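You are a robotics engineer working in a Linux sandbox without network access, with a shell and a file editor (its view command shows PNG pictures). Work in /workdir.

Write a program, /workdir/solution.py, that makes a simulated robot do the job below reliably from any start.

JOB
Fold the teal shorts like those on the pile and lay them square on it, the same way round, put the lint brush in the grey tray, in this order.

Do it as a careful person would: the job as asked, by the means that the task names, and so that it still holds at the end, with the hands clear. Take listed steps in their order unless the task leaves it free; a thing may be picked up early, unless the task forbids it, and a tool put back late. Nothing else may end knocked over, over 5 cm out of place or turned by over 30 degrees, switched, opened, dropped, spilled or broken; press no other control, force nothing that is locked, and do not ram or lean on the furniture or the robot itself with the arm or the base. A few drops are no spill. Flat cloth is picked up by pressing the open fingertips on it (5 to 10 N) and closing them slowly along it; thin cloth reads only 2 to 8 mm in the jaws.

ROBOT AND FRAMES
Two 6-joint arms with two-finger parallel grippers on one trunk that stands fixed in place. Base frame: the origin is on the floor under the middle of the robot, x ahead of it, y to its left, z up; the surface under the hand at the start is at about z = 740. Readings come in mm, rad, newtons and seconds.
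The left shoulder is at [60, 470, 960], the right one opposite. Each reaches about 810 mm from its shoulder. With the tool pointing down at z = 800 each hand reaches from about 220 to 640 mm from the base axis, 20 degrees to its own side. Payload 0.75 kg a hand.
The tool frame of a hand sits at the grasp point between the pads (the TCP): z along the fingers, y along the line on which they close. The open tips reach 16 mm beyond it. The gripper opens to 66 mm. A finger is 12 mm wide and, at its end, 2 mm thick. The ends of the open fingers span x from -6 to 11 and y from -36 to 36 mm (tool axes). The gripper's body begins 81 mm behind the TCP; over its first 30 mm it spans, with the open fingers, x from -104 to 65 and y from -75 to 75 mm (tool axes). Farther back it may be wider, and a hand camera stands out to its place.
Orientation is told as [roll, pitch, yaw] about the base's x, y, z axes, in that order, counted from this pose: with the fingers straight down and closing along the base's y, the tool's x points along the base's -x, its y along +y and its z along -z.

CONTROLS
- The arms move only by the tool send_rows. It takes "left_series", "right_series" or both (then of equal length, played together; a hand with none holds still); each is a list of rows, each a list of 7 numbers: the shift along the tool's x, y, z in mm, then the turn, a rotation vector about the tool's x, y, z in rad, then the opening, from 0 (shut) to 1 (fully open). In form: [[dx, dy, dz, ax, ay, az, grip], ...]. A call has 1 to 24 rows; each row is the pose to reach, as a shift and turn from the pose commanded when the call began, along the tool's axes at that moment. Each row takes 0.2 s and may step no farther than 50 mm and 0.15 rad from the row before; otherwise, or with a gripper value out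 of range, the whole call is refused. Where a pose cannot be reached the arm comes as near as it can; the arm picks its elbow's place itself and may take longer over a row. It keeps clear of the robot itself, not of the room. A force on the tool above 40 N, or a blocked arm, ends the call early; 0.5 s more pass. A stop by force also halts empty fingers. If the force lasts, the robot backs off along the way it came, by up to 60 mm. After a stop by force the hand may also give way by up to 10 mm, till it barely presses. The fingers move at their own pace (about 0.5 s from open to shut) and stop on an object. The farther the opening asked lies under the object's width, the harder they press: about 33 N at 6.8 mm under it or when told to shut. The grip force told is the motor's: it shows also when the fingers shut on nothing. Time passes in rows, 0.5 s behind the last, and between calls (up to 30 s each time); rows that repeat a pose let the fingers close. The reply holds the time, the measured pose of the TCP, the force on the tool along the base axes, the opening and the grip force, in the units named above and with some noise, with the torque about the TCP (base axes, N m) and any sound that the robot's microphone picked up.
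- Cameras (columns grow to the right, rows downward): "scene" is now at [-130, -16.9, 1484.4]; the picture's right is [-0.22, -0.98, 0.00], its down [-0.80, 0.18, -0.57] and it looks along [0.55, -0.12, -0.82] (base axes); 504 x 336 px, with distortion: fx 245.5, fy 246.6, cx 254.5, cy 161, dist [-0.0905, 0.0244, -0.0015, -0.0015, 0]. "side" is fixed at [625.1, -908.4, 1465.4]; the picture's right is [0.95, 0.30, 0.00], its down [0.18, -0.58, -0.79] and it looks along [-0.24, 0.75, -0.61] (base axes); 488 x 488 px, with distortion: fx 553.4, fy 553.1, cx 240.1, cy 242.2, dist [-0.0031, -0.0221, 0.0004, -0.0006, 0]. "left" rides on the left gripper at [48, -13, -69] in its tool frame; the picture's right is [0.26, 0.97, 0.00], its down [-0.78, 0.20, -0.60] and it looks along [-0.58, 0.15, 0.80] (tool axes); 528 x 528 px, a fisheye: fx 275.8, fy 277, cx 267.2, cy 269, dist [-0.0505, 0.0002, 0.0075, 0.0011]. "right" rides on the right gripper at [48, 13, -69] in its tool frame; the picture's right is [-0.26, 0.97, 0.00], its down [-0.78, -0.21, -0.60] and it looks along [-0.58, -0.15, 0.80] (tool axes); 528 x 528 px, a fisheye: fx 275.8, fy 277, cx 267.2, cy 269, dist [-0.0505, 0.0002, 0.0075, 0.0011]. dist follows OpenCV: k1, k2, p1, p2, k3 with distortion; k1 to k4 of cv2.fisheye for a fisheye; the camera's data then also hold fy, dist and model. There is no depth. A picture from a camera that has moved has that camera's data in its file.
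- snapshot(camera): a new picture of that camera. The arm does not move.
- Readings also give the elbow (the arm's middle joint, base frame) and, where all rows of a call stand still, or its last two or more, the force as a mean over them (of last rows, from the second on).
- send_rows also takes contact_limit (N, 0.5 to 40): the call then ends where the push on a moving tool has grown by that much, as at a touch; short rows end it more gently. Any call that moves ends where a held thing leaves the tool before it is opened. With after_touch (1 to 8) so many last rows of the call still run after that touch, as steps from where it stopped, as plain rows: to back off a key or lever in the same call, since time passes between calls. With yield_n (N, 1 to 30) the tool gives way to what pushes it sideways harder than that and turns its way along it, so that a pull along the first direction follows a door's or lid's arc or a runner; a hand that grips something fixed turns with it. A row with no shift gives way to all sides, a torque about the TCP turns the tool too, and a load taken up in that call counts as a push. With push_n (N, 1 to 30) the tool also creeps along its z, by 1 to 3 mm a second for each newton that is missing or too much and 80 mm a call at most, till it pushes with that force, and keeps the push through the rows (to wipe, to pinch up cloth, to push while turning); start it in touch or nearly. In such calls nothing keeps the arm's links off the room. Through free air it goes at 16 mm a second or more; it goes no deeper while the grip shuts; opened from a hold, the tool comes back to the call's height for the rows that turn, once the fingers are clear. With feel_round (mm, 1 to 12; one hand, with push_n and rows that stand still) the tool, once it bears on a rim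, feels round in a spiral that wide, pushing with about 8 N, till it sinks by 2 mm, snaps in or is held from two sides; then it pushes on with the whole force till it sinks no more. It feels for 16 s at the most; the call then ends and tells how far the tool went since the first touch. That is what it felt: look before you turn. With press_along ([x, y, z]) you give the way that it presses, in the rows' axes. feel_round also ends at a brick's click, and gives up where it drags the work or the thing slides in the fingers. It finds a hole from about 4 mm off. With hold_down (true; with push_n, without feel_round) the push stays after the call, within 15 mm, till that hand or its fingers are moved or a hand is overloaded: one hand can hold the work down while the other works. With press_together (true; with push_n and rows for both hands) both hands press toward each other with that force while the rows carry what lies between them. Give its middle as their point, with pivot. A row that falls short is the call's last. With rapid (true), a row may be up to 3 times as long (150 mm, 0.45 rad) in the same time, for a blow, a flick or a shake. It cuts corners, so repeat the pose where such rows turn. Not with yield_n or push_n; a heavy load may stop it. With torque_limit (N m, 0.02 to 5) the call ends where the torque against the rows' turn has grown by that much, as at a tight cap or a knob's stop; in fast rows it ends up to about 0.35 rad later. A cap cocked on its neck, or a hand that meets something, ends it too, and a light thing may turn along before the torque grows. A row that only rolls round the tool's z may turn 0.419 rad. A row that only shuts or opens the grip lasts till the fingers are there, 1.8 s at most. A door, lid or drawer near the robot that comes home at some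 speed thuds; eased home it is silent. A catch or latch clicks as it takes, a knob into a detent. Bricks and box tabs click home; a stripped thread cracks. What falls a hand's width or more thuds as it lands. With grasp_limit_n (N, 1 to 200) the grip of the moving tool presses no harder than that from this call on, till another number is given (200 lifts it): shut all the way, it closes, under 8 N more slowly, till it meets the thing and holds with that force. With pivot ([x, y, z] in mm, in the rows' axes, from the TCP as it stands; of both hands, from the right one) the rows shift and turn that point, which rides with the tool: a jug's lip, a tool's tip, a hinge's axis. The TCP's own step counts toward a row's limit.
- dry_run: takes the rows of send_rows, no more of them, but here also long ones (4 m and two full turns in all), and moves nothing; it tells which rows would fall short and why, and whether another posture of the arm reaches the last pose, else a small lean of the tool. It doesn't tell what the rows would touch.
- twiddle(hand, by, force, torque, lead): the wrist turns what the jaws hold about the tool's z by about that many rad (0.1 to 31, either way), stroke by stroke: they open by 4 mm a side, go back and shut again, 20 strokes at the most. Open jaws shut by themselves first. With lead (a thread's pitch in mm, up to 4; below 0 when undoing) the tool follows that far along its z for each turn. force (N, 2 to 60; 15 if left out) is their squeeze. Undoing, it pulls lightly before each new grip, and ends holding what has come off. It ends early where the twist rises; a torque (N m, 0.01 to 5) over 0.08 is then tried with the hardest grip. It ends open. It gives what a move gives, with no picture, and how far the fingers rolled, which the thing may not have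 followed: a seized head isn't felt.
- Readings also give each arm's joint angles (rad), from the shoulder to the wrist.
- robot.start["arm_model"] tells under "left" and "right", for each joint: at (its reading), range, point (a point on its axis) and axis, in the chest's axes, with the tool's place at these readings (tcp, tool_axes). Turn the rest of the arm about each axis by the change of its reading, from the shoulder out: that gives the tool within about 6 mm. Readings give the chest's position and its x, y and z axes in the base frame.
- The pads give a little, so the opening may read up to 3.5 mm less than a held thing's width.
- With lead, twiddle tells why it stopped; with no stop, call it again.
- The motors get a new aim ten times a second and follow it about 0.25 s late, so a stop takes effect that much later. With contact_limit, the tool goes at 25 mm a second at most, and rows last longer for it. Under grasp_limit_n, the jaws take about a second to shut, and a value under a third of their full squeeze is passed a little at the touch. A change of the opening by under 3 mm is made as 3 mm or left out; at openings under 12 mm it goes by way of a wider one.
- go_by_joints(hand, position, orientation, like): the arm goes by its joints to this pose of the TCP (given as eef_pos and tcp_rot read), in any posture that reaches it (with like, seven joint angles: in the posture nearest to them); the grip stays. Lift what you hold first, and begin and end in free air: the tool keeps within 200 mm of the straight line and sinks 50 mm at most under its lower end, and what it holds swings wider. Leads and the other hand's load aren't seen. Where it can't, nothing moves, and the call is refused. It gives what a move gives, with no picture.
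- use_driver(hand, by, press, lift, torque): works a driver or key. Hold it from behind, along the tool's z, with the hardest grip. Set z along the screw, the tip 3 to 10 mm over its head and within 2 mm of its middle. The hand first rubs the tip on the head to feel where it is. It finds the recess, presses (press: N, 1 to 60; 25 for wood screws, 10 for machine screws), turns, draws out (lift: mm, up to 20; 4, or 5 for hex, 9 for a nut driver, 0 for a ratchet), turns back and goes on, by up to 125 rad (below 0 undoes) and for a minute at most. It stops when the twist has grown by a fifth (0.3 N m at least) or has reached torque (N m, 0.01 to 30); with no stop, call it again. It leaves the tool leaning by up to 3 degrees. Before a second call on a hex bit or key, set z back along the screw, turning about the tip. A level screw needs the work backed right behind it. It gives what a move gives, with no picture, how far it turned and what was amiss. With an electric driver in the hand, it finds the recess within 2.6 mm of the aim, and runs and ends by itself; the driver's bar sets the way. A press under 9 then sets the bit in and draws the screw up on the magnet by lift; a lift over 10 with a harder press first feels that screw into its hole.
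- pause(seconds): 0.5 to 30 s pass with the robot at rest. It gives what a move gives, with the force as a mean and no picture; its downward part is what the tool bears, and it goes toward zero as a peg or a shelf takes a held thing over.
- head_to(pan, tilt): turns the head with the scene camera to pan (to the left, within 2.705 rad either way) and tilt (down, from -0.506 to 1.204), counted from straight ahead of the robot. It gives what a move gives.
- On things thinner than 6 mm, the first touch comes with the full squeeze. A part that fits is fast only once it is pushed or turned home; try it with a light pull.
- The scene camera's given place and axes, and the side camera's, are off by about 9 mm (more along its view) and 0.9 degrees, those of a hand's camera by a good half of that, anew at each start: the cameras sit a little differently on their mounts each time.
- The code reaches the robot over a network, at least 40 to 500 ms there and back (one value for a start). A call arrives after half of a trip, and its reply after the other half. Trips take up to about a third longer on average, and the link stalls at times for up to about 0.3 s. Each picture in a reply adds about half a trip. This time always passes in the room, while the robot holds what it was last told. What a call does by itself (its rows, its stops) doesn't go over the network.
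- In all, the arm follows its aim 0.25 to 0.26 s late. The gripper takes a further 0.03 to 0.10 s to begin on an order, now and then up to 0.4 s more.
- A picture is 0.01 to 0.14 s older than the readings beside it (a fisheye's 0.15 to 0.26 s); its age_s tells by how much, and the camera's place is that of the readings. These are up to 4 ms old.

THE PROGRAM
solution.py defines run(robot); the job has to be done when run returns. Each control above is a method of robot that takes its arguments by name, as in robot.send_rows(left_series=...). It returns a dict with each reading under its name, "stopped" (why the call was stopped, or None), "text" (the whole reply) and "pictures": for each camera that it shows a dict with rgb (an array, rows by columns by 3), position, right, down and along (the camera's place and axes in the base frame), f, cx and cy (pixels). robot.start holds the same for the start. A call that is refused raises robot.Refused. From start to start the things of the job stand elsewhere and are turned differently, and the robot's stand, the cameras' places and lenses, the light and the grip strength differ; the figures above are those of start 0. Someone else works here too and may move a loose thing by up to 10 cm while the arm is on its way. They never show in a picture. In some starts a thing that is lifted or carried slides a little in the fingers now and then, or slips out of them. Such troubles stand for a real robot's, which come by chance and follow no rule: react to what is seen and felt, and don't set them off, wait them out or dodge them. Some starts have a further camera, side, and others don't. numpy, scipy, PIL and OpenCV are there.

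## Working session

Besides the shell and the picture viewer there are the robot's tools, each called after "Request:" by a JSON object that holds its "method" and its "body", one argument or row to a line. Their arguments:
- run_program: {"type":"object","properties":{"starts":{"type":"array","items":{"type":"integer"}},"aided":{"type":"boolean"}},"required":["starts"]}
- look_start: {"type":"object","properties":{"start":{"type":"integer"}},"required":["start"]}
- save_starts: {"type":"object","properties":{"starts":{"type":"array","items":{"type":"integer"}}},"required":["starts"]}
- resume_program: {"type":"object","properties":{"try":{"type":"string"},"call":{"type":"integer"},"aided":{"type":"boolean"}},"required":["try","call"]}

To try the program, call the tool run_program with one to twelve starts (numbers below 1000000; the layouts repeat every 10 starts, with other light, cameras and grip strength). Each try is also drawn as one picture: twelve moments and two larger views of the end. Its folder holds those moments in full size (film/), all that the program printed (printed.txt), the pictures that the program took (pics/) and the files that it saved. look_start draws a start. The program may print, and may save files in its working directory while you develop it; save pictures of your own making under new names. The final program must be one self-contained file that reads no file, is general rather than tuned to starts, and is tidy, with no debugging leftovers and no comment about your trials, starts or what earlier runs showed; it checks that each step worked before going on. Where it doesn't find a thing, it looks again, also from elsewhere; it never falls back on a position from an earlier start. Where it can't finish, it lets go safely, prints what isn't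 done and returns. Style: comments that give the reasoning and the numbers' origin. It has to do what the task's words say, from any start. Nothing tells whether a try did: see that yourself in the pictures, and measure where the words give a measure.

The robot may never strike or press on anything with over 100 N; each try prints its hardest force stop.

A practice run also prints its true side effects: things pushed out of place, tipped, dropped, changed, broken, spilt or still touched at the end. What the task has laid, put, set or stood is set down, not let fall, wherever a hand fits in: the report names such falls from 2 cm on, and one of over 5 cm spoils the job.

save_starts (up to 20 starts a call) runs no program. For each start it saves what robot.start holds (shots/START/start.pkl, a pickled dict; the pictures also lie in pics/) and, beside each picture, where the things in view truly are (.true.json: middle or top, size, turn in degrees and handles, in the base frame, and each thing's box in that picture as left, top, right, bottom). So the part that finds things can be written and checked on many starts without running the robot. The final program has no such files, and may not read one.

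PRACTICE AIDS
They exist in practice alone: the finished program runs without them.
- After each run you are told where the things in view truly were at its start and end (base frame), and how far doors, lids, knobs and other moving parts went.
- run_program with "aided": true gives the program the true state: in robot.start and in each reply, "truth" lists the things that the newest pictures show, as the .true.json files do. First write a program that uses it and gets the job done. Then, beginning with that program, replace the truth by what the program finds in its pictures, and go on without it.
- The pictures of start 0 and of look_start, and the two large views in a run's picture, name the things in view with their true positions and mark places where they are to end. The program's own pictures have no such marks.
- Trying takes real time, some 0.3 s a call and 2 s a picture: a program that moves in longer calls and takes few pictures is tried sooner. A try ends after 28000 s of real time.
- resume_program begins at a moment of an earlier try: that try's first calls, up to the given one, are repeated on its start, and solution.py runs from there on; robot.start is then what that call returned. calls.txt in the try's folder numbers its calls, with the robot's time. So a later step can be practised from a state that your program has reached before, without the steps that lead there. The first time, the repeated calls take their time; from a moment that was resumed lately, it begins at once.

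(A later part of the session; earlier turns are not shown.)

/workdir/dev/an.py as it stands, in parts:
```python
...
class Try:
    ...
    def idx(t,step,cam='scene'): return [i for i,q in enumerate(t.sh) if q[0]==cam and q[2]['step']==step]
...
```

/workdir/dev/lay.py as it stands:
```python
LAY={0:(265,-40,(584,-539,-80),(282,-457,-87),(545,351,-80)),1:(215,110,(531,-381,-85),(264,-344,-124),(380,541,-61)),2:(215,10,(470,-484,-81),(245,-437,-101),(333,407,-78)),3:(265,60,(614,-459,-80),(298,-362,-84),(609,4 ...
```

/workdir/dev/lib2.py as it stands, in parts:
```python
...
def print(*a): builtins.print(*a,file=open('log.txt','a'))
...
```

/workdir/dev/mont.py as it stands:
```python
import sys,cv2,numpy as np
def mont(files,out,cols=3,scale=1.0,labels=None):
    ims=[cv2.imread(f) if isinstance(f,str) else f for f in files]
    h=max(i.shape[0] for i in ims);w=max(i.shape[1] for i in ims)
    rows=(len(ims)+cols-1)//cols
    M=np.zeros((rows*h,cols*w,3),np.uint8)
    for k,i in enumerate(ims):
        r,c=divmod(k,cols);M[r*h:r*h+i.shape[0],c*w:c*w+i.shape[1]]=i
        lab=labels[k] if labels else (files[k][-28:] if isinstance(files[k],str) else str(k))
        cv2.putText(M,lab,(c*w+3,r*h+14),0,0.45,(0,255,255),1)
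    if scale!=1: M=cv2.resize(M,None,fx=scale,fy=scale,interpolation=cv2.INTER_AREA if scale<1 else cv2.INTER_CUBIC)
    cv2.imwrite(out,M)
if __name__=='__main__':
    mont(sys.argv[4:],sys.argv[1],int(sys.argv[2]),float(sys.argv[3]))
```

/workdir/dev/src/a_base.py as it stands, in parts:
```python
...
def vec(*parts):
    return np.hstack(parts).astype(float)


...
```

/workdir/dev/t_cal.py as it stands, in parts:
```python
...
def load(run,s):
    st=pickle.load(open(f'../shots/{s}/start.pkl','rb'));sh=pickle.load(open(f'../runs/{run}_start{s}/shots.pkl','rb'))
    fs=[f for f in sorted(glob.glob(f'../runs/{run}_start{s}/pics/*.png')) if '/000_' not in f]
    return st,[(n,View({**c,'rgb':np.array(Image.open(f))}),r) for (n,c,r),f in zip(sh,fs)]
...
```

```bash
cd /workdir/dev; cat src/b_see.py; cat src/z_dev.py; cat ev.py; cat build.sh
```

```text
# ---------------------------------------------------------------- seeing

MAP_ORIGIN = np.array([100.0, -790.0])  # top views cover the whole table
MAP_STEP = 3.0
MAP_SHAPE = (280, 527)
TABLE_COLOUR = np.array([160, 145, 120], np.float32)


class View:
    """A picture together with the place of the camera that took it."""

    def __init__(self, picture):
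        self.lens = picture
        self.position = vec(picture["position"])
        self.axes = np.array([picture["right"], picture["down"], picture["along"]], float)
        # Colour is judged by ratios, which shadows leave alone; +4 keeps black from being noisy.
        self.rgb = cv2.GaussianBlur(picture["rgb"][..., :3].astype(np.float32), (0, 0), 0.8) + 4
        # Each camera has its own cast and exposure: scale them so that the table is always alike.
        grid = np.mgrid[250:850:15, -650:650:15].reshape(2, -1).T
        rgb = self.colours(self.project(np.column_stack([grid, np.full(len(grid), TABLE)])))
        table = rgb[:, (np.abs(tealness(rgb) + 0.15) < 0.3) & (rgb[1] > 75)]
        if table.size > 60:
            self.rgb *= TABLE_COLOUR / np.median(table, axis=1)

    def moved(self, turn, position):
        view = copy.copy(self)
        view.axes, view.position = self.axes @ turn.T, position
        return view

    def project(self, points):
        """Pixels of the points; far outside the picture for those that the lens does not see."""
        x, y, z = np.moveaxis((points - self.position) @ self.axes.T, -1, 0)
        k = self.lens["dist"]
        if self.lens["model"] == "fisheye":
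            r = np.hypot(x, y) + 1e-9
            angle = np.arctan2(r, z)
            scale = angle * np.polyval([k[3], k[2], k[1], k[0], 1], angle ** 2) / r
            u, v, seen = x * scale, y * scale, angle < 1.4
        else:
            a, b = x / np.maximum(z, 1), y / np.maximum(z, 1)
            r2 = a * a + b * b
            scale = np.polyval([k[4], k[1], k[0], 1], r2)
            u = a * scale + 2 * k[2] * a * b + k[3] * (r2 + 2 * a * a)
            v = b * scale + 2 * k[3] * a * b + k[2] * (r2 + 2 * b * b)
            seen = r2 < 3
        pixels = np.stack([self.lens["f"] * u + self.lens["cx"], self.lens["fy"] * v + self.lens["cy"]], -1)
        return np.where(seen[..., None], pixels, -1e4)

    def colours(self, pixels):
        """Red, green and blue at these pixels; nearly black outside the picture."""
        where = [pixels[..., 1], pixels[..., 0]]
        return np.array([map_coordinates(self.rgb[..., c], where, order=1, cval=4) for c in range(3)])

    def top_view(self, height):
        grid = MAP_ORIGIN + MAP_STEP * np.moveaxis(np.indices(MAP_SHAPE), 0, -1)
        return self.colours(self.project(np.dstack([grid, np.full(MAP_SHAPE, height)])))

    def edges(self, points, normals, radius, is_inside):
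        """Look across an expected outline, `radius` pixels each way, for where the table begins."""
        pixels = self.project(points)
        along = self.project(points + np.cross(normals, UP)) - pixels
        across = along[:, ::-1] * (1, -1) / (np.linalg.norm(along, axis=1, keepdims=True) + 1e-9)
        across *= np.sign(((self.project(points + normals) - pixels) * across).sum(1))[:, None]
        offsets = np.arange(-radius - 2, radius + 2.1, 0.25)
        rgb = self.colours(pixels[:, None] + offsets[None, :, None] * across[:, None])
        # The step is placed by a measure that is linear in the light, so blur does not shift it.
        # It falls by about 100 from teal to the table, and by about 30 from grey.
        excess = (rgb[1] + rgb[2]) / 2 - rgb[0]
        drop = (excess[:, :-16] - excess[:, 16:]) * is_inside(rgb)[:, :-16] * is_table(rgb)[:, 16:]
        found = drop.max(1) > (25 if is_inside is is_teal else 12)
        weights = np.maximum(drop - 0.8 * drop.max(1, keepdims=True), 0)
        weights *= np.abs(np.arange(drop.shape[1]) - drop.argmax(1)[:, None]) < 8
        offset = (weights * offsets[8:-8]).sum(1) / (weights.sum(1) + 1e-9)
        return found, (pixels + offset[:, None] * across)[found], across[found]


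def tealness(rgb):
    """About 0.8 on the shorts, 0 on anything grey and -0.2 on the table."""
    return np.log(np.sqrt(rgb[1] * rgb[2]) / rgb[0])


def is_teal(rgb):
    return (tealness(rgb) > 0.3) & (rgb[1] > 45)


def is_red(rgb):
    return (np.log(rgb[0] / rgb[1]) > 0.45) & (rgb[0] > 40)  # 0.65 to 1 on the brush's pad, 0.1 on the table


def is_grey(rgb):
    return (np.abs(tealness(rgb) - 0.05) < 0.15) & (rgb[1] > 12)


def is_table(rgb):
    """Not teal, and brighter than the black robot and the tray."""
    return (tealness(rgb) < 0.15) & (rgb[0] > 80)


def best_match(evidence, outline, yaws, near=None, within=0):
    """Where an outline best fits a top view that is +1 on the thing, -1 off it, 0 where unknown.

    The inside and a rim of 24 mm round it count alike, so part of a larger patch scores badly.
    The score is 1 at best.
    """
    radius = int(np.linalg.norm(outline, axis=1).max() / MAP_STEP) + 10
    grid = MAP_ORIGIN + MAP_STEP * np.moveaxis(np.indices(MAP_SHAPE), 0, -1)
    allowed = 1 if near is None else np.linalg.norm(grid - near, axis=-1) < within
    best = (-1, None)
    for yaw in yaws:
        inside = np.zeros((2 * radius + 1,) * 2, np.uint8)
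        corners = Frame((0, 0), yaw).at(outline)[:, ::-1] / MAP_STEP + radius
        cv2.fillPoly(inside, [np.int32(np.round(corners * 16))], 1, shift=4)
        rim = cv2.dilate(inside, cv2.getStructuringElement(cv2.MORPH_ELLIPSE, (17, 17))) - inside
        pattern = np.float32(inside / inside.sum() - rim / rim.sum()) / 2
        score = cv2.filter2D(np.float32(evidence), -1, pattern, borderType=cv2.BORDER_CONSTANT) * allowed
        cell = np.unravel_index(score.argmax(), MAP_SHAPE)
        if score[cell] > best[0]:
            best = (float(score[cell]), Frame(grid[cell], yaw))
    return best


def teal_evidence(view, height):
    rgb = view.top_view(height)
    return is_teal(rgb) * 1.0 - is_table(rgb)


def fit_edges(model, guess, spread, radii, is_inside=is_teal):
    """Adjust the numbers of a model till its outlines lie on the edges in the pictures.

    model(numbers) gives (view, points, normals) for each picture; spread says how far off the
    guess may be. Returns the numbers and, for each picture, which points lie on an edge.
    """
    guess = numbers = vec(guess)
    for radius in radii:
        edges = [view.edges(points, normals, radius, is_inside) for view, points, normals in model(numbers)]

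        def misses(trial):
            return [((view.project(points[found]) - pixels) * across).sum(1)
                    for (view, points, _), (found, pixels, across) in zip(model(trial), edges)]

        def cost(trial):
            # Cauchy's loss drops wrong edges; neighbours err alike, so each counts a third.
            miss, scale = np.hstack(misses(trial)), max(1.0, radius / 4)
            robust = np.sign(miss) * scale * np.sqrt(np.log1p((miss / scale) ** 2))
            return vec(robust / 3, (trial - guess) / spread)

        numbers = least_squares(cost, numbers, x_scale=spread, diff_step=None, ftol=1e-3).x
    on_edge = []
    for (found, _, _), miss in zip(edges, misses(numbers)):
        found[found] = np.abs(miss) < 2.5
        on_edge.append(found)
    return numbers, on_edge


def placed(frame, points, normals, height):
    """An outline laid out on the table, in three dimensions."""
    return (np.column_stack([frame.at(points), np.broadcast_to(height, len(points))]),
            np.column_stack([normals @ frame.axes, np.zeros(len(points))]))


def find_shorts(view, outline, least_score=0.6):
    score, frame = best_match(teal_evidence(view, CLOTH), outline + (LENGTH / 2, 0), range(-30, 31, 2))
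    return Frame(frame.at((LENGTH / 2, 0)), frame.yaw) if score > least_score else None


def fit_right_half(view, guess, radii):
    """The half that stays on the table, by its hem, side seam and waistband."""
    points, normals = trace(np.vstack([RIGHT_HALF[3:], (0, -60)]), closed=False)
    numbers, _ = fit_edges(lambda n: [(view, *placed(Frame(n[:2], n[2]), points, normals, CLOTH))],
                           vec(guess.xy, guess.yaw), vec(30, 30, 5), radii)
    return Frame(numbers[:2], numbers[2])


def fit_fold(view, shorts):
    """How far the fold lies left of the middle seam, at the waistband and at the crotch."""
    part = np.linspace(0.05, 0.95, 30)

    def model(numbers):
        points = np.column_stack([-INSEAM[-1, 0] * part, np.interp(part, (0, 1), numbers)])
        return [(view, *placed(shorts, points, np.tile((0.0, 1), (len(part), 1)), CLOTH + 4))]

    numbers, (on_edge,) = fit_edges(model, (10, 10), vec(60, 60), (14, 6, 3))
    return numbers if on_edge.sum() >= 10 else None


def find_folded_shorts(view):
    """The shorts folded once: the lower half's place, and the fold's offsets from its seam."""
    shorts = find_shorts(view, FOLDED_OUTLINE)
    if shorts is None:
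        return None
    shorts = fit_right_half(view, shorts, (6, 3, 2))
    offsets = fit_fold(view, shorts)
    return None if offsets is None else (shorts, offsets)


def fit_block(view, frame, top, foot, is_inside):
    """Fit a thing that stands on the table; top and foot are (points, normals, height).

    Sides that face the camera end at its foot, the others at its top.
    """
    facing = ((view.position[:2] - frame.at(top[0])) * (top[1] @ frame.axes)).sum(1) > 0
    points, heights = np.where(facing[:, None], foot[0], top[0]), np.where(facing, foot[1], top[2])
    numbers, (on_edge,) = fit_edges(lambda n: [(view, *placed(Frame(n[:2], n[2]), points, top[1], heights))],
                                    vec(frame.xy, frame.yaw), vec(30, 30, 10), (6, 3, 2), is_inside)
    return Frame(numbers[:2], numbers[2]) if on_edge.mean() > 0.3 else None


def find_pile(view, near, top=PILE_TOP):
    score, frame = best_match(teal_evidence(view, (TABLE + top) / 2), PILE_OUTLINE, range(-45, 55, 3), near, 200)
    if score < 0.45:
        return None
    points, normals = trace(PILE_OUTLINE)
    # The pairs' edges are rounded, so they stand out 9 mm from top and foot.
    return fit_block(view, frame, (points, normals, top - 9), (Frame(*LOWER_PAIR).at(points), TABLE + 9), is_teal)


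def sticks_out(view, frame, outline, top, margin):
    """Whether more than 5 cm2 of teal lie near an outline, but over `margin` outside it."""
    # Seen at a slant, a thick thing hides the table as far as its top's shadow from the camera.
    foot = frame.at(outline)
    shadow = view.position[:2] + (foot - view.position[:2]) * (view.position[2] - TABLE) / (view.position[2] - top)
    cells = (np.vstack([foot, shadow]) - MAP_ORIGIN)[:, ::-1] / MAP_STEP
    outside = cv2.fillConvexPoly(np.ones(MAP_SHAPE, np.uint8), cv2.convexHull(np.int32(np.round(cells))), 0)
    distance = cv2.distanceTransform(outside, cv2.DIST_L2, 3) * MAP_STEP
    return np.sum(is_teal(view.top_view(TABLE)) & (distance > margin) & (distance < margin + 15)) * MAP_STEP ** 2 > 500


def find_tray(view, near=None):
    """The tray is a grey oblong on the yellowish table."""
    rgb = view.top_view((TABLE + TRAY_RIM) / 2)
    blueness = np.log(rgb[2] / rgb[0])
    table = is_table(rgb) & ~is_red(rgb) & (blueness < np.percentile(blueness[is_table(rgb)], 20) + 0.15)
    grey = ~table & ~is_teal(rgb) & (rgb[1] > 12) & (rgb[0] < 1.3 * rgb[1])
    score, frame = best_match(grey * 1.0 - table, box(TRAY_HALF), range(-90, 90, 3), near, 140)
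    if score < (0.55 if near is None else 0.35):  # the brush may hide part of it
        return None
    points, normals = trace(box(TRAY_HALF), 5)
    return fit_block(view, frame, (points, normals, TRAY_RIM), (points, TABLE), is_grey)


def find_brush(view):
    """The red pad gives place and line; the white handle tells which way round it lies."""
    rgb = view.top_view(TABLE + 21)
    _, labels, stats, _ = cv2.connectedComponentsWithStats(np.uint8(is_red(rgb)))
    areas = stats[1:, cv2.CC_STAT_AREA] * MAP_STEP ** 2
    if not len(areas) or not 1500 < areas.max() < 6000:
        return None
    cells = MAP_ORIGIN + MAP_STEP * np.argwhere(labels == 1 + areas.argmax())
    line = heading(np.linalg.eigh(np.cov(cells.T))[1][:, 1])
    handle = np.column_stack([np.linspace(60, 115, 12), np.zeros(12)])

    def whiteness(yaw):
        spots = np.column_stack([Frame(cells.mean(0), yaw).at(handle), np.full(12, TABLE + 12)])
        return np.mean(view.colours(view.project(spots)).min(0))

    pad = Frame(cells.mean(0), max((line, line + 180), key=whiteness))
    return Frame(pad.at((-BRUSH_PAD, 0)), wrap(pad.yaw))


def brush_lies_at(view, brush):
    """From close by only the pad's end at the handle is sure to show: it must be where expected."""
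    def red(along):
        spots = brush.at([(x, y) for x in along for y in (-9, 0, 9)])
        return is_red(view.colours(view.project(np.column_stack([spots, np.full(len(spots), TABLE + 21)])))).mean()

    return red((-22, -28)) > 0.7 and red((8, 14)) < 0.3




# ================= DEV ONLY =================
import builtins, pickle, traceback, time
np.set_printoptions(precision=1,suppress=True,linewidth=220)
def log(*a): builtins.print(*a,file=open('log.txt','a'))
DEV={'shots':[],'rig':None,'truth':{},'step':''}
def fmt(x):
    if isinstance(x,Frame): return f'F({x.xy[0]:.0f},{x.xy[1]:.0f},{x.yaw:.1f})'
    if isinstance(x,(tuple,list)): return '('+','.join(map(fmt,x))+')'
    if isinstance(x,(np.ndarray,)): return str(x)
    if isinstance(x,(bool,np.bool_)): return str(x)
    if isinstance(x,(float,int)): return f'{x:.1f}'
    if isinstance(x,str) or x is None: return str(x)
    return ''
def truth_line(T):
    o=[]
    for t in T:
        if t['name']=='teal shorts': o.append(f"SH {np.int32(t['own_corners']).tolist()} n{np.int32(t['neck']).tolist()} top{t['top_z']:.0f}".replace(', ',','))
        if t['name']=='folded teal shorts': o.append(f"P({t['centre'][0]:.0f},{t['centre'][1]:.0f},{t['yaw']+90:.0f})")
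        if t['name']=='lint brush': o.append(f"B({t['centre'][0]:.0f},{t['centre'][1]:.0f},{t['centre'][2]:.0f},{t['yaw']:.0f},t{t['tilt']})")
        if t['name']=='grey tray': o.append(f"T({t['centre'][0]:.0f},{t['centre'][1]:.0f},{t['yaw']+90:.0f})")
    return ' '.join(o)
class Spy:
    def __init__(s,r): s.r=r
    def __getattr__(s,n): return getattr(s.r,n)
    def snapshot(s,camera):
        o=s.r.snapshot(camera=camera);rig=DEV['rig']
        DEV['shots'].append((camera,{k:v for k,v in o['pictures'][camera].items() if k!='rgb'},{**{k:v for k,v in rig.reply.items() if k not in('pictures','text')},'truth':o.get('truth'),'step':DEV['step'],'errors':rig.errors,'head_errors':rig.head_errors}))
        pickle.dump(DEV['shots'],open('shots.pkl','wb'))
        l=truth_line(o.get('truth') or [])
        if camera=='scene' and l!=DEV.get('last'): log('   #%d'%(len(DEV['shots'])-1),l);DEV['last']=l
        return o
_init=Rig.__init__
def _i(s,robot): _init(s,Spy(robot));DEV['rig']=s
Rig.__init__=_i
_send=Rig.send
def _s(s,paths,push):
    try: _send(s,paths,push)
    finally:
        L=s.reply
        for h,p in paths.items(): log(f"      [{L['t']:.1f}]",h[0],len(p)-1,'P' if push else '',s.tip(h),'e',s.tip(h)-p[-1].tip,'F',vec(L[h+'_contact_force']),'w',L[h+'_width'],L[h+'_finger_force'],(L['stopped'] or '')[:90])
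Rig.send=_s
def side():
    if 'side' in DEV['rig'].robot.start['pictures']: DEV['rig'].robot.snapshot('side')
def _wrap(name,pics=0):
    f=globals()[name]
    def g(*a,**k):
        old=DEV['step'];quiet=name.startswith(('fi','plan','brush_l'))
        if not quiet: DEV['step']=name;log('>',name,*map(fmt,a))
        try: r=f(*a,**k)
        except Exception as e: log('!',name,repr(e));raise
        else:
            log('<',name,fmt(r))
            if pics: side()
            if pics>1: DEV['rig'].look()
            return r
        finally: DEV['step']=old
    globals()[name]=g
for n in 'calibrate fit_right_half fit_fold find_pile find_brush find_tray plan_meeting pinch take_hem_corner pull_within_reach take_crease take_brush set_down brush_lies_at slide_pile push_pile lay_on_pile drag put_brush_in_tray carry_brush let_go'.split(): _wrap(n)
for n in 'take_side_seam fold_lengthwise slide_shorts return_pile'.split(): _wrap(n,2)
_hold=check_hold
def check_hold(rig):
    _hold(rig)
_run=run
def run(robot):
    t=time.time()
    try: _run(robot)
    except Exception: log(traceback.format_exc());raise
    rig=DEV['rig'];p=[q for q in DEV['shots'] if q[0]=='scene'][-1][2]['truth']
    pile=find_pile(rig.look(),(550,-450),PILE_TOP+14)
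    if pile:
        tip=vec(pile.at((-30,0)),1000);rig.go({'right':Goal(tip,leaning('right',tip,tool(pile.yaw),0))});rig.look('right');rig.park()
    log('END',time.time()-t)
from an import *
run=sys.argv[1];ims=[];lab=[]
for d in sorted(glob.glob(f'/workdir/runs/{run}_start*'),key=lambda d:int(d.split('start')[1])):
    s=int(d.split('start')[1]);t=Try(run,s);I=t.idx('lay_on_pile')+[0];n=len(t.sh)-1
    C,top=t.corners(n);P=t.pile(n);L=P.local(C[:,:2]);c=P.local(t.truth(n,'teal shorts')['centre'][:2])
    print(s,'Lh,Rh,Rw,Lw,neck',' '.join(f'({a:.0f},{b:.0f})' for a,b in L),'c',c,'top',top)
    i=n if t.sh[n][0]=='right' else t.idx('')[-1]
    im=t.crop(i,t.mine(P),790,(190,190),1)[...,::-1].copy()
    cv2.rectangle(im,(190-158,190-139),(190+158,190+139),(0,0,255),1);ims.append(im);lab.append(str(s))
mont(ims,'/tmp/a.png',4,.85,lab)
cd /workdir/dev; cat src/a_base.py src/b_see.py src/c_arm.py src/d_job.py > final.py
if [ "$1" = dev ]; then cat final.py src/z_dev.py $2 > ../solution.py; else cp final.py ../solution.py; fi
python3 -m py_compile ../solution.py; wc -l final.py
```

```bash
cd /workdir; ls; ls tries 2>/dev/null | tail; cat dev/an.py; cat dev/mock.py
```

```text
__pycache__
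dev
pics
runs
shots
solution.py
start0
import pickle,glob,sys,time
from PIL import Image
exec(open('/workdir/dev/final.py').read())
np.set_printoptions(precision=0,suppress=True,linewidth=220)
from lay import LAY
from mont import mont
class Try:
    def __init__(t,run,s):
        t.s=s;t.d=f'/workdir/runs/{run}_start{s}';t.sh=pickle.load(open(t.d+'/shots.pkl','rb'));t.fs=[f for f in sorted(glob.glob(t.d+'/pics/*.png')) if '/000_' not in f]
        t.log=open(t.d+'/log.txt').read().splitlines();l=[x for x in t.log if x.startswith('< calibrate')]
        if l:
            e=eval(l[0].split('F')[1]);t.E=Frame(e[:2],e[2]);xh,y0=LAY[s%10][:2];t.T=Frame((xh+480,y0),0)
    def idx(t,step,cam='scene'): return [i for i,q in enumerate(t.sh) if q[0]==cam and q[2]['step']==step]
    def view(t,i):
        c,p,r=t.sh[i];v=View({**p,'rgb':np.array(Image.open(t.fs[i]))})
        if c=='scene': return true_head_view(v,r['head_errors'])
        if c=='side': return v
        return Reading(r,c,pickle.load(open(f'/workdir/shots/{t.s%10}/start.pkl','rb'))['arm_model'][c]).true_view(v,r['errors'][c])
    def truth(t,i,name):
        for j in range(i,-1,-1):
            c=[q for q in t.sh[j][2]['truth'] or [] if q['name']==name]
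            if c: return max(c,key=lambda q:q['centre'][2])
    def corners(t,i): q=t.truth(i,'teal shorts');return np.array(q['own_corners']+[q['neck']]),q['top_z']
    def pile(t,i): q=t.truth(i,'folded teal shorts');return Frame(q['centre'][:2],q['yaw']+90)
    def mine(t,F): return Frame(t.E.at(t.T.local(F.xy)),F.yaw+t.E.yaw)
    def half(t,i):
        C=t.corners(i)[0][[1,2],:2];a=heading(C[1]-C[0])-heading((479,119));F=Frame((0,0),a);return Frame(C.mean(0)-F.at((-240.5,-257.5)),a)
    def crop(t,i,F,z,half=(220,220),k=1):
        g=-np.moveaxis(np.mgrid[-half[0]:half[0]:1/k,-half[1]:half[1]:1/k],0,-1);v=t.view(i);P=F.at(g)
        im=v.colours(v.project(np.dstack([P,np.full(P.shape[:2],z)])));return np.ascontiguousarray(np.uint8(np.clip(np.moveaxis(im,0,-1)*1.2,0,255)))
import pickle,sys
exec(open('final.py').read())
from lay import LAY
class Mock:
    Refused=KeyError
    def __init__(s,k):
        s.start=pickle.load(open(f'../shots/{k}/start.pkl','rb'));s.r={a:b for a,b in s.start.items()};s.n=0;s.t=0
    def head_to(s,**k): return dict(s.r)
    def pause(s,**k): return dict(s.r)
    def snapshot(s,camera): return s.start
    def send_rows(s,**k):
        s.n+=1
        for h in HANDS:
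            rows=k.get(h+'_series')
            if not rows: continue
            rows=np.array(rows);assert len(rows)<=24
            d=np.diff(np.vstack([np.zeros(7),rows]),axis=0);assert np.linalg.norm(d[:,:3],axis=1).max()<=50,d
            rs=Rotation.from_rotvec(np.vstack([np.zeros(3),rows[:,3:6]]));assert (rs[:-1].inv()*rs[1:]).magnitude().max()<.15
            R=Rotation.from_euler('xyz',s.r[h+'_tcp_rot']).as_matrix()@FINGERS_DOWN
            for row in rows:
                p=vec(s.r[h+'_eef_pos'])+R@row[:3];Q=R@Rotation.from_rotvec(row[3:6]).as_matrix();tip=p+16*Q[:,2]
                w=length(tip-216*Q[:,2]-SHOULDER[h]);x=(tip+BODY@Q.T)[:,0].min();z=(tip+BODY@Q.T)[:,2].min()
                if w>598 or x<168 or z<755: BAD[sys._getframe(3).f_code.co_name+'/'+sys._getframe(4).f_code.co_name+h[0]]=(int(w),int(x),int(z))
            s.r[h+'_eef_pos']=p;s.r[h+'_tcp_rot']=Rotation.from_matrix(Q@FINGERS_DOWN).as_euler('xyz');s.r[h+'_width']=max(18 if W.get("b") else 7,66*rows[-1,6]);s.r[h+'_finger_force']=20
        s.t+=.2*len(k.get("left_series") or k["right_series"])+.8
        return dict(s.r)
for k,(xh,y0,p,b,t) in LAY.items():
    BAD={};W=dict(sh=Frame((xh+480,y0),0),p=Frame(p[:2],p[2]+90),B=Frame(b[:2],b[2]))
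    brush_lies_at=lambda *a:True;sticks_out=lambda *a:False
    calibrate=lambda rig:W['sh']
    def find_shorts(*a):
        
        if sys._getframe(2).f_code.co_name=='pull_within_reach': W['sh']=Frame(W['sh'].xy+((-45,80) if k in (0,2) else (-15,25)),0)
        return W['sh']
    fit_right_half=lambda v,g,r:g;fit_fold=lambda v,s:vec(5,3);find_folded_shorts=lambda v:(W['sh'],vec(0,0));find_pile=lambda *a,**k:W['p']
    find_brush=lambda v:W['B'];find_tray=lambda *a:Frame(t[:2],t[2]+90)
    if k==0: _d,_c,_p=drag,carry_brush,push_pile
    def push_pile(rig,p,t,*a): _p(rig,p,t,*a);W["p"]=t;BAD.setdefault("push",[]).append((int(t.xy[0]),int(t.xy[1]),int(t.yaw)))
    def drag(rig,h,th,ta,*a): _d(rig,h,th,ta,*a);W["sh" if a[1]<760 else "p"]=ta
    def carry_brush(rig,h,b,t,f): W['b']=1;_c(rig,h,b,t,f);W['B']=t
    m=Mock(k);run(m);print(k,m.n,int(m.t),BAD)
```

```bash
cd /workdir; cat dev/lay.py; sed -n '/< calibrate/,/< fold_lengthwise/p' runs/017_start40/log.txt | cut -c1-190
```

```text
LAY={0:(265,-40,(584,-539,-80),(282,-457,-87),(545,351,-80)),1:(215,110,(531,-381,-85),(264,-344,-124),(380,541,-61)),2:(215,10,(470,-484,-81),(245,-437,-101),(333,407,-78)),3:(265,60,(614,-459,-80),(298,-362,-84),(609,457,-57)),4:(215,110,(569,-413,-80),(282,-419,-90),(467,529,-90)),5:(265,60,(638,-439,-78),(354,-441,-128),(560,508,-60)),6:(215,60,(500,-438,-95),(250,-435,-86),(540,489,-68)),7:(265,110,(625,-402,-88),(387,-326,-112),(441,556,-104)),8:(215,110,(577,-376,-99),(285,-400,-69),(408,530,-116)),9:(215,10,(572,-498,-78),(284,-496,-77),(377,450,-90))}
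< calibrate F(749,-44,0.0)
      [42.9] l 12  [ 276.1  585.1 1010.3] e [-13.9  -2.4   0.3] F [-4.5 -3.2 -3.7] w 66.0 0.1 
      [42.9] r 12  [ 286.7 -595.3 1001.7] e [-3.3 -7.8 -8.3] F [-4.3  2.9 -3.4] w 66.0 0.1 
< find_tray F(557,348,10.8)
> fold_lengthwise  F(749,-44,0.0) F(557,348,10.8)
> take_hem_corner  F(749,-44,0.0) F(557,348,10.8)
> pinch   1.2
      [46.7] l 9  [298.8 275.7 801.5] e [10.5  8.  -1. ] F [-4.9  3.6  1.9] w 42.0 0.1 
      [47.9] l 1  [294.4 263.1 762. ] e [ 6.1 -4.5  3.5] F [ 0.8 -1.7  3.3] w 42.0 0.0 
      [49.1] l 2  [287.1 265.8 749.1] e [-1.3 -1.8 -2.4] F [ 1.6 -0.7  3.3] w 42.0 0.1 
      [50.5] l 2  [285.8 268.8 748.8] e [-2.5  1.1 -2.7] F [-0.9  0.4  0.3] w 42.0 0.1 
      [51.7] l 2  [285.8 269.5 748.8] e [-2.5  1.9 -2.7] F [-0.5  0.9 -1.4] w 42.0 0.1 
      [53.1] l 3  [286.9 269.2 744. ] e [ 1.1 -0.3  3.5] F [-3.   2.3  4.3] w 42.0 0.6 
      [54.8] l 4 P [287.7 268.3 742.7] e [ 0.8 -1.  -1.3] F [-5.2  4.8 12.6] w 41.8 0.0 
      [56.4] l 4 P [287.9 268.1 742.8] e [ 0.2 -0.2  0.1] F [-2.5  1.9 10.1] w 41.8 0.1 
      [62.2] l 1  [288.2 267.1 742.8] e [ 0.2 -1.  -0. ] F [-0.9  0.6  7.5] w 1.2 1.0 
      [63.3] l 1  [288.3 267.2 742.8] e [0.1 0.1 0. ] F [-2.6  2.4  7.1] w 2.0 0.0 
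      [64.5] l 1  [288.4 267.  742.8] e [ 0.1 -0.2 -0. ] F [0.3 0.1 7.4] w 0.0 25.9 
      [66.0] l 3  [285.6 270.4 762.9] e [-2.7  3.4 -7.9] F [-0.4 -0.7 -6.1] w 0.0 25.7 
      [67.2] l 1  [285.4 270.9 764.5] e [-0.2  0.4  1.6] F [-0.4  0.4 -6. ] w 42.0 0.2 
      [68.3] l 1  [290.  267.1 763.5] e [ 1.7 -0.5  5. ] F [-4.5  3.1  2.8] w 42.0 0.0 
      [69.6] l 2  [291.2 264.8 752.8] e [ 2.9 -2.8  1.3] F [ 0.3 -0.1  3.7] w 42.0 0.0 
      [70.9] l 2  [290.5 265.3 751.4] e [ 2.2 -2.4 -0.1] F [ 1.4 -1.9  2. ] w 42.0 0.0 
      [72.1] l 2  [286.6 268.5 750.6] e [-1.7  0.8 -0.9] F [-1.2  0.8  2.8] w 42.0 0.0 
      [73.5] l 3  [285.9 269.1 743.1] e [-0.8  0.6  2.6] F [-0.5  1.4  9.4] w 41.8 0.0 
      [75.2] l 4 P [285.8 269.1 743. ] e [-0.   0.1 -0.1] F [-0.9  0.9 10.2] w 41.8 0.2 
      [77.0] l 1  [285.7 268.1 743.1] e [-0.1 -1.   0.1] F [-4.5  2.8  9.2] w 4.8 32.9 
      [78.5] l 3  [282.3 271.8 763. ] e [-3.5  3.7 -8.1] F [ 1.7 -1.2 -6.9] w 4.2 33.8 
< pinch True
   #13 SH [[271,280,762],[266,-347,745],[727,-223,745],[735,166,750]] n[730,-25,742] top777 B(282,-457,751,-87,t0) T(545,351,10) P(584,-539,10) P(577,-535,7)
< fit_right_half F(735,-12,2.4)
> let_go 
      [80.7] l 1  [283.5 271.1 764.8] e [ 1.2 -0.7  1.9] F [ 5.6 -4.4 -4.2] w 50.0 0.2 
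      [80.7] r 1  [ 288.  -597.1 1002.6] e [0. 0. 0.] F [-1.3  0.4  0.2] w 66.0 0.1 
      [84.0] l 11  [ 280.2  585.4 1009. ] e [-9.8 -2.1 -1. ] F [-4.7 -3.1 -4.5] w 64.0 0.0 
      [84.0] r 11  [ 290.4 -586.8 1008.7] e [ 0.4  0.7 -1.3] F [ 4.7 -2.5  2.6] w 66.0 0.0 
< let_go None
   #14 SH [[267,296,742],[266,-347,745],[728,-223,745],[735,166,750]] n[731,-25,742] top757 B(282,-457,751,-87,t0) P(584,-539,10) P(577,-535,7) T(545,351,10)
< fit_right_half F(735,-12,2.4)
> pinch   1.2
      [87.6] l 9  [272.7 288.5 802.5] e [9.9 8.2 0. ] F [-4.6  3.6  2.4] w 42.2 0.2 
      [88.8] l 2  [267.5 275.7 761.2] e [ 4.7 -4.6  2.7] F [ 1.  -0.8  3.7] w 42.2 0.1 
      [90.1] l 2  [261.7 278.8 750.5] e [-1.1 -1.5 -1. ] F [ 1.7 -1.2  3.4] w 42.2 0.1 
      [91.7] l 3  [261.9 278.8 743. ] e [0.2 0.1 2.5] F [-0.2  2.2 15.9] w 41.8 0.0 
      [93.3] l 4 P [261.7 279.  743.1] e [-0.1  0.2  0.1] F [1.  0.4 8.1] w 42.0 0.2 
      [94.9] l 1  [260.  277.2 743.2] e [-1.7 -1.8  0.1] F [-0.5 -1.3  7.3] w 0.0 25.7 
      [96.4] l 3  [257.4 281.5 765.6] e [-2.6  4.4 -5.6] F [ 1.6 -1.4 -6.7] w 0.0 25.7 
      [97.8] l 1  [258.3 281.8 766.7] e [1.  0.3 1.1] F [ 1.7 -1.1 -4.3] w 41.8 0.0 
      [98.9] l 1  [262.  279.4 762.6] e [-0.8 -0.9  4.1] F [-2.1  0.7  3.7] w 41.8 0.1 
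      [100.2] l 2  [262.3 280.4 751.7] e [-0.5  0.1  0.2] F [-2.8  2.4  3.4] w 41.8 0.2 
      [101.6] l 3  [263.1 279.5 743. ] e [ 0.8 -0.9  2.5] F [-3.5  3.1 14.7] w 41.5 0.0 
      [103.3] l 4 P [263.1 279.5 743.2] e [-0.   0.   0.2] F [-3.9  3.   7.3] w 41.5 0.0 
      [109.2] l 1  [264.6 278.6 743.5] e [ 1.5 -0.9  0.4] F [-0.6 -0.7  5.9] w 4.0 3.6 
      [110.3] l 1  [264.6 278.6 743.4] e [-0.   0.  -0.1] F [-0.2 -0.5  6.4] w 4.0 3.2 
      [116.1] l 1  [264.7 278.5 743.4] e [ 0.1 -0.1 -0. ] F [-1.8  0.6  6.7] w 4.0 3.2 
      [117.2] l 1  [264.7 278.5 743.4] e [0. 0. 0.] F [-1.6  0.7  6.1] w 4.0 2.8 
      [123.0] l 1  [264.7 278.4 743.4] e [ 0.  -0.1  0. ] F [0.1 1.  6.4] w 4.0 3.3 
      [124.0] l 1  [264.7 278.4 743.4] e [0. 0. 0.] F [-0.2  0.6  7.4] w 4.0 3.4 
      [129.9] l 1  [264.7 278.3 743.4] e [-0.  -0.1 -0. ] F [-2.   0.4  6.8] w 4.0 3.5 
      [131.3] l 3  [263.2 280.5 765.2] e [-1.5  2.3 -6.3] F [ 3.  -2.4 -6.9] w 1.5 33.4 
< pinch True
   #15 SH [[268,312,763],[257,-332,744],[715,-209,745],[731,168,750]] n[720,-16,742] top776 B(282,-457,751,-87,t0) T(545,351,10) P(584,-539,10) P(577,-535,7)
< fit_right_half F(724,5,2.6)
< take_hem_corner F(735,-12,2.4)
> pull_within_reach  F(735,-12,2.4)
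      [133.8] l 3  [262.2 282.9 811.3] e [-0.9  2.4  1.3] F [-0.1 -0.7 -7.4] w 1.5 33.2 
      [136.3] l 8  [272.2 383.2 813.6] e [ 1.9 -5.6  2.4] F [ 5.7 -2.8 -5.2] w 1.5 33.2 
   #16 SH [[275,392,801],[195,-221,701],[656,-157,745],[703,219,749]] n[679,33,742] top823 B(282,-457,751,-87,t0) T(544,366,3) P(584,-539,10) P(577,-535,7)
< fit_right_half F(680,37,-6.3)
< pull_within_reach F(680,37,-6.3)
      [141.4] l 16  [229.1  24.2 831.1] e [ 3.7  6.9 -8.9] F [-1.8  6.9  2.9] w 1.2 33.2 
   #17 SH [[222,54,823],[194,-221,702],[656,-157,745],[686,109,763]] n[679,34,742] top844 B(282,-457,751,-87,t0) P(584,-539,10) P(577,-535,7)
< fit_right_half F(680,39,-6.0)
> take_side_seam  F(680,39,-6.0) -42.9
      [145.5] r 14  [399.7 -57.5 784. ] e [-3.9 -1.6 -7.8] F [-4.1 -4.5  3. ] w 66.0 0.0 
      [146.8] r 2  [405.9 -36.2 776.1] e [ 0.3 -0.2 -0.7] F [-4.8 -3.2  4. ] w 66.0 0.0 
      [148.4] r 3  [412.1   7.6 777.4] e [ 1.8 -1.1  0.6] F [-4.7 -4.8  3.3] w 66.0 0.0 
      [150.1] r 3  [416.6  53.6 775.5] e [ 1.6  0.1 -1.2] F [-5.4 -6.   3.4] w 66.0 0.0 
      [151.7] r 4  [415.6  50.6 772.1] e [-1.   1.9 -8.4] F [ 3.3  4.1 -1.5] w 2.0 28.6 
      [152.8] r 1  [415.5  50.5 772.1] e [-0.1 -0.1 -0. ] F [ 3.2  4.3 -1.5] w 2.0 28.3 
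< take_side_seam None
   #19 SH [[222,51,822],[194,-221,702],[656,-157,745],[686,107,763]] n[679,34,742] top845 B(282,-457,751,-87,t0) T(544,366,3)
      [155.8] l 6  [206.7 -66.  838.7] e [ 0.4  1.3 -1.3] F [-2.9  9.5  1. ] w 1.2 32.9 
      [155.8] r 6  [402.6 -51.  825.1] e [-1.6 -0.4 -4.9] F [ 6.3  5.6 -7.3] w 2.0 28.6 
      [157.6] l 5  [ 198.1 -150.2  817.7] e [ 0.6  1.6 -2.3] F [-1.8 11.4  1.4] w 1.2 33.0 
      [157.6] r 5  [ 393.5 -132.5  810.7] e [-1.8  2.7  0.7] F [ 7.1  4.  -7.1] w 2.0 28.3 
      [158.6] l 3  [ 199.  -157.8  811.7] e [ 5.1 28.9 26.7] F [-2.2 13.3  0.7] w 1.2 33.0 
      [158.6] r 3  [ 395.4 -141.1  809.5] e [ 2.7 18.9 35.5] F [0.6 1.1 3.1] w 2.0 28.4 
   #20 SH [[194,-129,799],[193,-221,701],[656,-158,745],[662,-88,762]] n[678,35,742] top824 B(282,-457,751,-87,t0) P(577,-535,7) P(584,-539,10)
< fit_fold [23.8 25.7]
      [160.2] l 4  [ 199.  -158.2  811.9] e [ 7.2 48.4 36.9] F [-1.9 11.5  1. ] w 1.2 33.0 
      [160.2] r 4  [ 393.7 -148.2  799.4] e [ 2.1 22.7 35.4] F [0.8 1.5 2.9] w 2.0 28.2 
   #21 SH [[194,-130,800],[193,-221,701],[656,-158,745],[662,-90,762]] n[678,35,742] top824 B(282,-457,751,-87,t0) P(577,-535,7) P(584,-539,10)
< fit_fold [22.8 23.6]
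      [161.7] l 4  [ 199.  -158.4  811.9] e [ 7.2 48.2 36.9] F [-1.  10.3  1.2] w 1.2 33.4 
      [161.7] r 4  [ 393.  -155.7  790.5] e [ 2.2 22.4 26.5] F [0.5 1.7 2.5] w 2.0 28.6 
   #22 SH [[194,-130,800],[194,-221,701],[656,-158,745],[662,-92,762]] n[677,36,742] top824 B(282,-457,751,-87,t0) P(577,-535,7) P(584,-539,10)
< fit_fold [21.8 19.9]
      [163.3] l 4  [ 199.  -158.6  811.9] e [ 7.2 48.  36.9] F [-2.1  9.6  1.2] w 1.2 32.8 
      [163.3] r 4  [ 392.2 -162.5  784.6] e [ 2.1 23.  20.6] F [0.4 1.5 3.6] w 2.0 28.2 
      [164.8] l 1  [ 199.8 -159.2  812.1] e [ 0.8 -0.6  0.2] F [ 1.9 -2.9  2.1] w 36.0 0.0 
      [164.8] r 1  [ 393.3 -164.   784.1] e [ 1.2 -1.5 -0.5] F [0.3 1.1 2.3] w 16.0 0.1 
      [167.2] l 8  [ 195.4 -141.4  889.3] e [ -4.4  -2.2 -12.8] F [  2.4 -14.7  -2.6] w 36.2 0.0 
      [167.2] r 8  [ 392.8 -224.9  854.7] e [-0.6 -0.9 -9.5] F [ 3.9  1.4 -6. ] w 16.0 0.0 
      [171.7] l 18  [ 278.8  586.7 1012.8] e [-11.2  -0.8   2.8] F [-4.7 -2.4 -4.6] w 66.0 0.1 
      [171.7] r 18  [ 291.1 -592.7 1010.3] e [ 1.1 -5.2  0.3] F [ 2.  -0.7 -4.7] w 66.0 0.1 
< fold_lengthwise None
```

```bash
cd /workdir; for d in runs/01[4-7]_start{0,10,20,30,40,2,12,22,32,42,9,19,29,39}; do [ -d $d ] || continue; echo $d $(sed -n '/< calibrate/,/> take_side_seam/p' $d/log.txt | grep -E '^< (calibrate|fit_right_half|pinch|drag)|^> pull' | sed 's/< fit_right_half //; s/< calibrate //' | tr '\n' ' ') $(grep '< fit_fold' $d/log.txt | sed 's/< fit_fold//' | head -4| tr -d '\n'); done
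```

```text
runs/014_start0 F(746,-36,0.3) < pinch None F(685,43,-2.1) F(684,45,-1.6) [-4.9 1.4] [-4.9 0.4] [-4.7 0.5] [-12.3 -3.3]
runs/015_start10 F(751,-40,0.0) < pinch None F(685,47,-3.1) F(684,48,-2.8) [-3.6 -0.2] [-4.5 -1.3] [-5.4 -2.2] [-12.7 -5.4]
runs/016_start20 F(746,-40,-0.0) < pinch None F(680,47,-4.5) F(678,48,-4.1) [-4.6 4.2] [-4.7 3.4] [-5.4 1.8] [-7.6 -0.5]
runs/017_start30 F(747,-41,0.0) < pinch True F(740,-25,1.5) > pull_within_reach F(747,-41,0.0) F(681,42,-3.1) F(680,44,-2.6) [6.7 9.6] [5.4 6.3] [3.6 2. ] [-6.4 -3.5]
runs/017_start40 F(749,-44,0.0) < pinch True F(735,-12,2.4) F(735,-12,2.4) < pinch True F(724,5,2.6) > pull_within_reach F(735,-12,2.4) F(680,37,-6.3) F(680,39,-6.0) [23.8 25.7] [22.8 23.6] [21.8 19.9] [16.7 14.6]
runs/014_start2 F(705,11,0.2) < pinch None F(682,42,2.7) F(681,42,2.7) [2.2 6.2] [2. 1.2] [ 1.2 -1.9] [ 3.2 -1.2]
runs/015_start12 F(701,9,0.0) < drag None F(695,-22,0.5) < pinch None F(648,38,-2.2) F(647,40,-1.7) [ 4.5 15.1] [ 4.5 13.7] [ 3.6 12.3] [2.8 6.8]
runs/016_start22 F(703,7,0.0) < drag None F(697,-26,0.6) < pinch None F(647,37,-2.3) F(646,39,-1.8) [ 4.6 14.4] [ 4.5 13.1] [ 3.8 11.7] [1.1 6.7]
runs/017_start32 F(699,15,0.4) < drag None F(751,-16,-0.3) < pinch True F(731,17,2.9) F(731,17,2.9) < drag None F(746,-3,-0.0) < drag None F(754,-11,-0.5) < pinch True F(739,19,1.9) F(739,19,1.9)
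runs/017_start42 F(701,16,0.5) < drag None F(756,-16,-0.8) < pinch True F(732,26,3.0) F(732,26,3.0) < drag None F(761,-7,-1.1) < drag None F(772,-19,-1.8) < pinch True F(756,13,1.0) F(756,13,1.0)
runs/014_start9 F(695,7,-0.3) < pinch None F(667,42,0.5) F(667,44,0.6) [-9.5 -0.9] [-9.5 -1.2] [-9.4 -1.3] [-15.5 -2.8]
runs/015_start19 F(691,5,-0.3) < pinch None F(662,48,1.2) F(661,48,1.3) [-17.7 -6.4] [-17.6 -6.6] [-16. -6.8] [-16.8 -2.3]
runs/016_start29 F(689,14,0.1) < pinch None F(659,54,2.3) F(657,55,2.7) [1.2 4. ] [-1.8 1.9] [-5.1 -0.4] [-16.5 -8.5]
runs/017_start39 F(693,4,-0.4) < pinch True F(684,16,0.4) > pull_within_reach F(693,4,-0.4) F(664,44,0.4) F(662,45,0.9) [-9.1 -0.4] [-10.2 -2.1] [-12.1 -4.5] [-14.2 -8.3]
```

```bash
cd /workdir; for d in runs/017_start{30,39,31,33,36} runs/016_start{20,22,29}; do echo $d; sed -n '/< take_side_seam/,/< fold_lengthwise/p' $d/log.txt | grep -E '\] l' | head -6 | cut -c1-75 | sed -n '2p;3p;4p;5p'; sed -n '/< fold_lengthwise/,$p' $d/log.txt | grep -m1 '#' | cut -c1-100; done
```

```text
runs/017_start30
      [84.8] l 5  [ 216.4 -173.4  820.3] e [6.6 1.7 0.3] F [-1.1 13.2  0.7]
      [86.0] l 3  [ 217.8 -189.2  801. ] e [ 9.6 20.9 16. ] F [-1.5 14.8  2
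      [87.8] l 3  [ 216.3 -190.2  801.4] e [ 9.  39.9 26.4] F [-0.5 12.2  3
      [89.4] l 3  [ 215.8 -190.4  801.3] e [ 8.5 39.6 26.3] F [ 0.6 11.1  2
   #22 SH [[209,-224,763],[195,-251,727],[669,-159,745],[676,-130,755]] n[681,39,744] top768 B(282,-
runs/017_start39
      [67.1] l 5  [ 208.7 -202.9  817.3] e [ 2.4 -0.8 -2.7] F [-2.8 16.   1
      [68.3] l 3  [ 209.6 -224.7  796.3] e [ 2.8 12.5 11.3] F [-1.6 15.1  3
      [69.2] l 2  [ 208.9 -224.7  796.1] e [ 1.8 32.4 21.1] F [-1.6 13.1  2
      [70.0] l 2  [ 208.7 -225.   796.2] e [ 1.7 32.1 21.2] F [-1.6 12.9  3
   #22 SH [[203,-274,759],[201,-278,742],[666,-159,744],[673,-142,755]] n[670,39,749] top765 B(284,-
runs/017_start31
      [71.2] l 5  [ 232.6 -126.2  820.5] e [7.4 2.9 0.5] F [ 0.  10.5  1.3]
      [72.5] l 3  [ 237.6 -155.7  792.2] e [11.9  8.4  7.2] F [ 0.4 12.5  1
      [73.8] l 2  [ 236.1 -156.3  791.7] e [10.1 27.7 16.7] F [-0.5 13.9  2
      [75.1] l 2  [ 235.2 -157.   791.7] e [ 9.3 27.  16.7] F [ 0.6 11.1  1
   #21 SH [[230,-187,763],[216,-207,742],[686,-78,745],[689,-53,754]] n[681,121,746] top766 B(264,-3
runs/017_start33
      [64.6] l 5  [ 292.6 -173.3  818.7] e [ 7.3  3.3 -1.3] F [-3.  14.2  2
      [65.8] l 3  [ 295.6 -207.7  784.2] e [ 9.3  3.9 -0.8] F [-0.8 14.5  2
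      [67.0] l 2  [ 290.7 -231.8  772.9] e [ 3.8 -0.2 -2.1] F [-1.5 15.   4
      [68.0] l 1  [ 285.8 -233.4  770.9] e [-1.1 -1.8 -4.1] F [ 5.9 -8.1 -1
   #21 SH [[295,-260,761],[266,-258,742],[739,-131,744],[750,-112,754]] n[736,67,747] top765 B(298,-
runs/017_start36
      [67.6] l 5  [ 233.4 -177.4  819.9] e [ 4.1  0.4 -0.1] F [-1.8 15.   1
      [68.9] l 3  [ 235.  -210.3  784.9] e [ 5.1  2.5 -0.1] F [-1.8 16.5  2
      [70.0] l 2  [ 234.4 -218.4  781.3] e [ 4.1 14.3  6.3] F [-1.3 17.3  2
      [72.0] l 1  [ 235.7 -217.4  781. ] e [ 1.3  1.  -0.3] F [-2.8 10.   0
   #20 SH [[220,-255,753],[218,-255,742],[685,-127,742],[675,-139,751]] n[683,53,762] top765 B(250,-
runs/016_start20
      [74.3] l 5  [ 207.  -155.4  818.9] e [ 4.7  2.5 -1.1] F [-1.5 12.   0
      [75.1] l 3  [ 206.9 -166.2  810.1] e [ 7.1 26.6 25.1] F [-2.1 12.9  1
      [76.1] l 3  [ 206.3 -167.1  809.7] e [ 7.9 45.7 34.7] F [-2.  12.7  1
      [77.0] l 3  [ 206.1 -167.2  809.7] e [ 7.7 45.6 34.7] F [-1.1 11.8  0
   #21 SH [[191,-213,742],[195,-232,711],[664,-153,744],[655,-141,757]] n[678,41,753] top768 B(282,-
runs/016_start22
      [93.3] l 5  [ 193.6 -155.   830.5] e [15.1 30.6 10.5] F [ 2.  12.9  3
      [94.3] l 5  [ 193.6 -155.2  830.5] e [16.2 65.4 45.5] F [ 1.1 13.4  3
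      [95.8] l 6  [ 193.6 -155.4  830.5] e [16.9 85.2 55.5] F [ 2.8 10.5  2
      [97.3] l 6  [ 193.7 -155.6  830.8] e [17.  85.  55.8] F [ 2.6 10.4  3
   #22 SH [[182,-135,758],[162,-262,742],[630,-163,745],[629,-126,755]] n[642,36,743] top773 B(245,-
runs/016_start29
      [79.7] l 5  [ 218.1 -206.2  819. ] e [ 8.8  0.3 -1. ] F [-2.  16.4  1
      [80.9] l 3  [ 219.  -225.3  806.4] e [ 8.  16.1 21.4] F [ 3.8 -2.4  3
      [82.4] l 3  [ 217.5 -225.6  806. ] e [ 5.6 35.8 31. ] F [ 3.5 -1.5  2
      [83.8] l 3  [ 216.5 -225.4  805.6] e [ 4.6 36.  30.6] F [ 2.9 -0.8  3
   #21 SH [[221,-277,756],[208,-287,742],[669,-158,744],[676,-138,754]] n[669,40,747] top766 B(284,-
```

```bash
cd /workdir/dev; cat > q1.py <<'E'
from an import *
np.set_printoptions(precision=2)
st=pickle.load(open('/workdir/shots/0/start.pkl','rb'));print(st['arm_model']['left']['range'])
for run,s in (('017',30),('017',31),('017',33),('017',36),('017',39),('017',40),('016',22),('016',29),('017',34),('017',38)):
    t=Try(run,s);i=t.idx('fold_lengthwise');r=t.sh[i[-1]][2]
    for j in i:
        r=t.sh[j][2]
        if r['left_width']<15 and r['right_width']<15: k=r
    r=k;print(s,vec(r['left_eef_pos']).round(),vec(r['left_joint angles']),vec(r['left_elbow']).round(),'R',vec(r['right_eef_pos']).round(),vec(r['right_elbow']).round())
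E
python3 q1.py; grep -o 'short[^"]*' /workdir/runs/017_start40/calls.txt | head -3; tail -n +1 /workdir/runs/017_start40/calls.txt | sed -n '60,64p' | cut -c1-250
```

```text
[[-3.05433, 3.05433], [-1.81514, 1.22173], [0.0, 0.0], [0.03491, 3.10669], [-3.05433, 3.05433], [-1.8326, 2.19911], [-3.05433, 3.05433]]
30 [ 210. -181.  819.] [1.34 0.95 0.   0.95 0.02 0.68 1.36] [ 123.  199. 1086.] R [ 410. -194.  795.] [ 255. -398. 1185.]
31 [ 224. -151.  809.] [ 1.32  0.86  0.    1.16 -0.06  0.56  1.28] [ 126.  212. 1110.] R [ 436. -151.  789.] [ 265. -374. 1166.]
33 [ 277. -224.  788.] [1.26 1.15 0.   0.78 0.02 0.37 1.32] [ 150.  186. 1028.] R [ 463. -206.  763.] [ 289. -400. 1150.]
36 [ 228. -202.  796.] [1.32 1.07 0.   0.8  0.01 0.65 1.35] [ 131.  187. 1051.] R [ 411. -170.  779.] [ 260. -379. 1173.]
39 [ 208. -208.  815.] [1.35 1.02 0.   0.86 0.02 0.61 1.47] [ 123.  190. 1065.] R [ 399. -208.  773.] [ 260. -398. 1179.]
40 [ 192. -146.  829.] [1.36 0.79 0.   1.23 0.03 0.58 1.37] [ 115.  221. 1128.] R [ 395. -172.  808.] [ 236. -387. 1196.]
22 [ 184. -141.  847.] [1.37 0.75 0.   1.23 0.   0.63 1.37] [ 109.  227. 1139.] R [ 363. -164.  818.] [ 223. -385. 1205.]
29 [ 215. -215.  825.] [1.34 1.05 0.   0.78 0.03 0.65 1.45] [ 125.  188. 1059.] R [ 404. -208.  786.] [ 255. -401. 1185.]
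34 [ 230. -157.  793.] [ 1.31  0.95  0.    1.03 -0.01  0.66  1.35] [ 133.  201. 1087.] R [ 427. -143.  774.] [ 263. -363. 1162.]
38 [ 225. -146.  817.] [ 1.32  0.84  0.    1.18 -0.07  0.58  1.25] [ 125.  215. 1116.] R [ 426. -134.  794.] [ 258. -366. 1168.]
60 91.7 s send_rows
61 93.3 s send_rows
62 94.9 s send_rows
63 96.4 s send_rows
64 97.8 s send_rows
```

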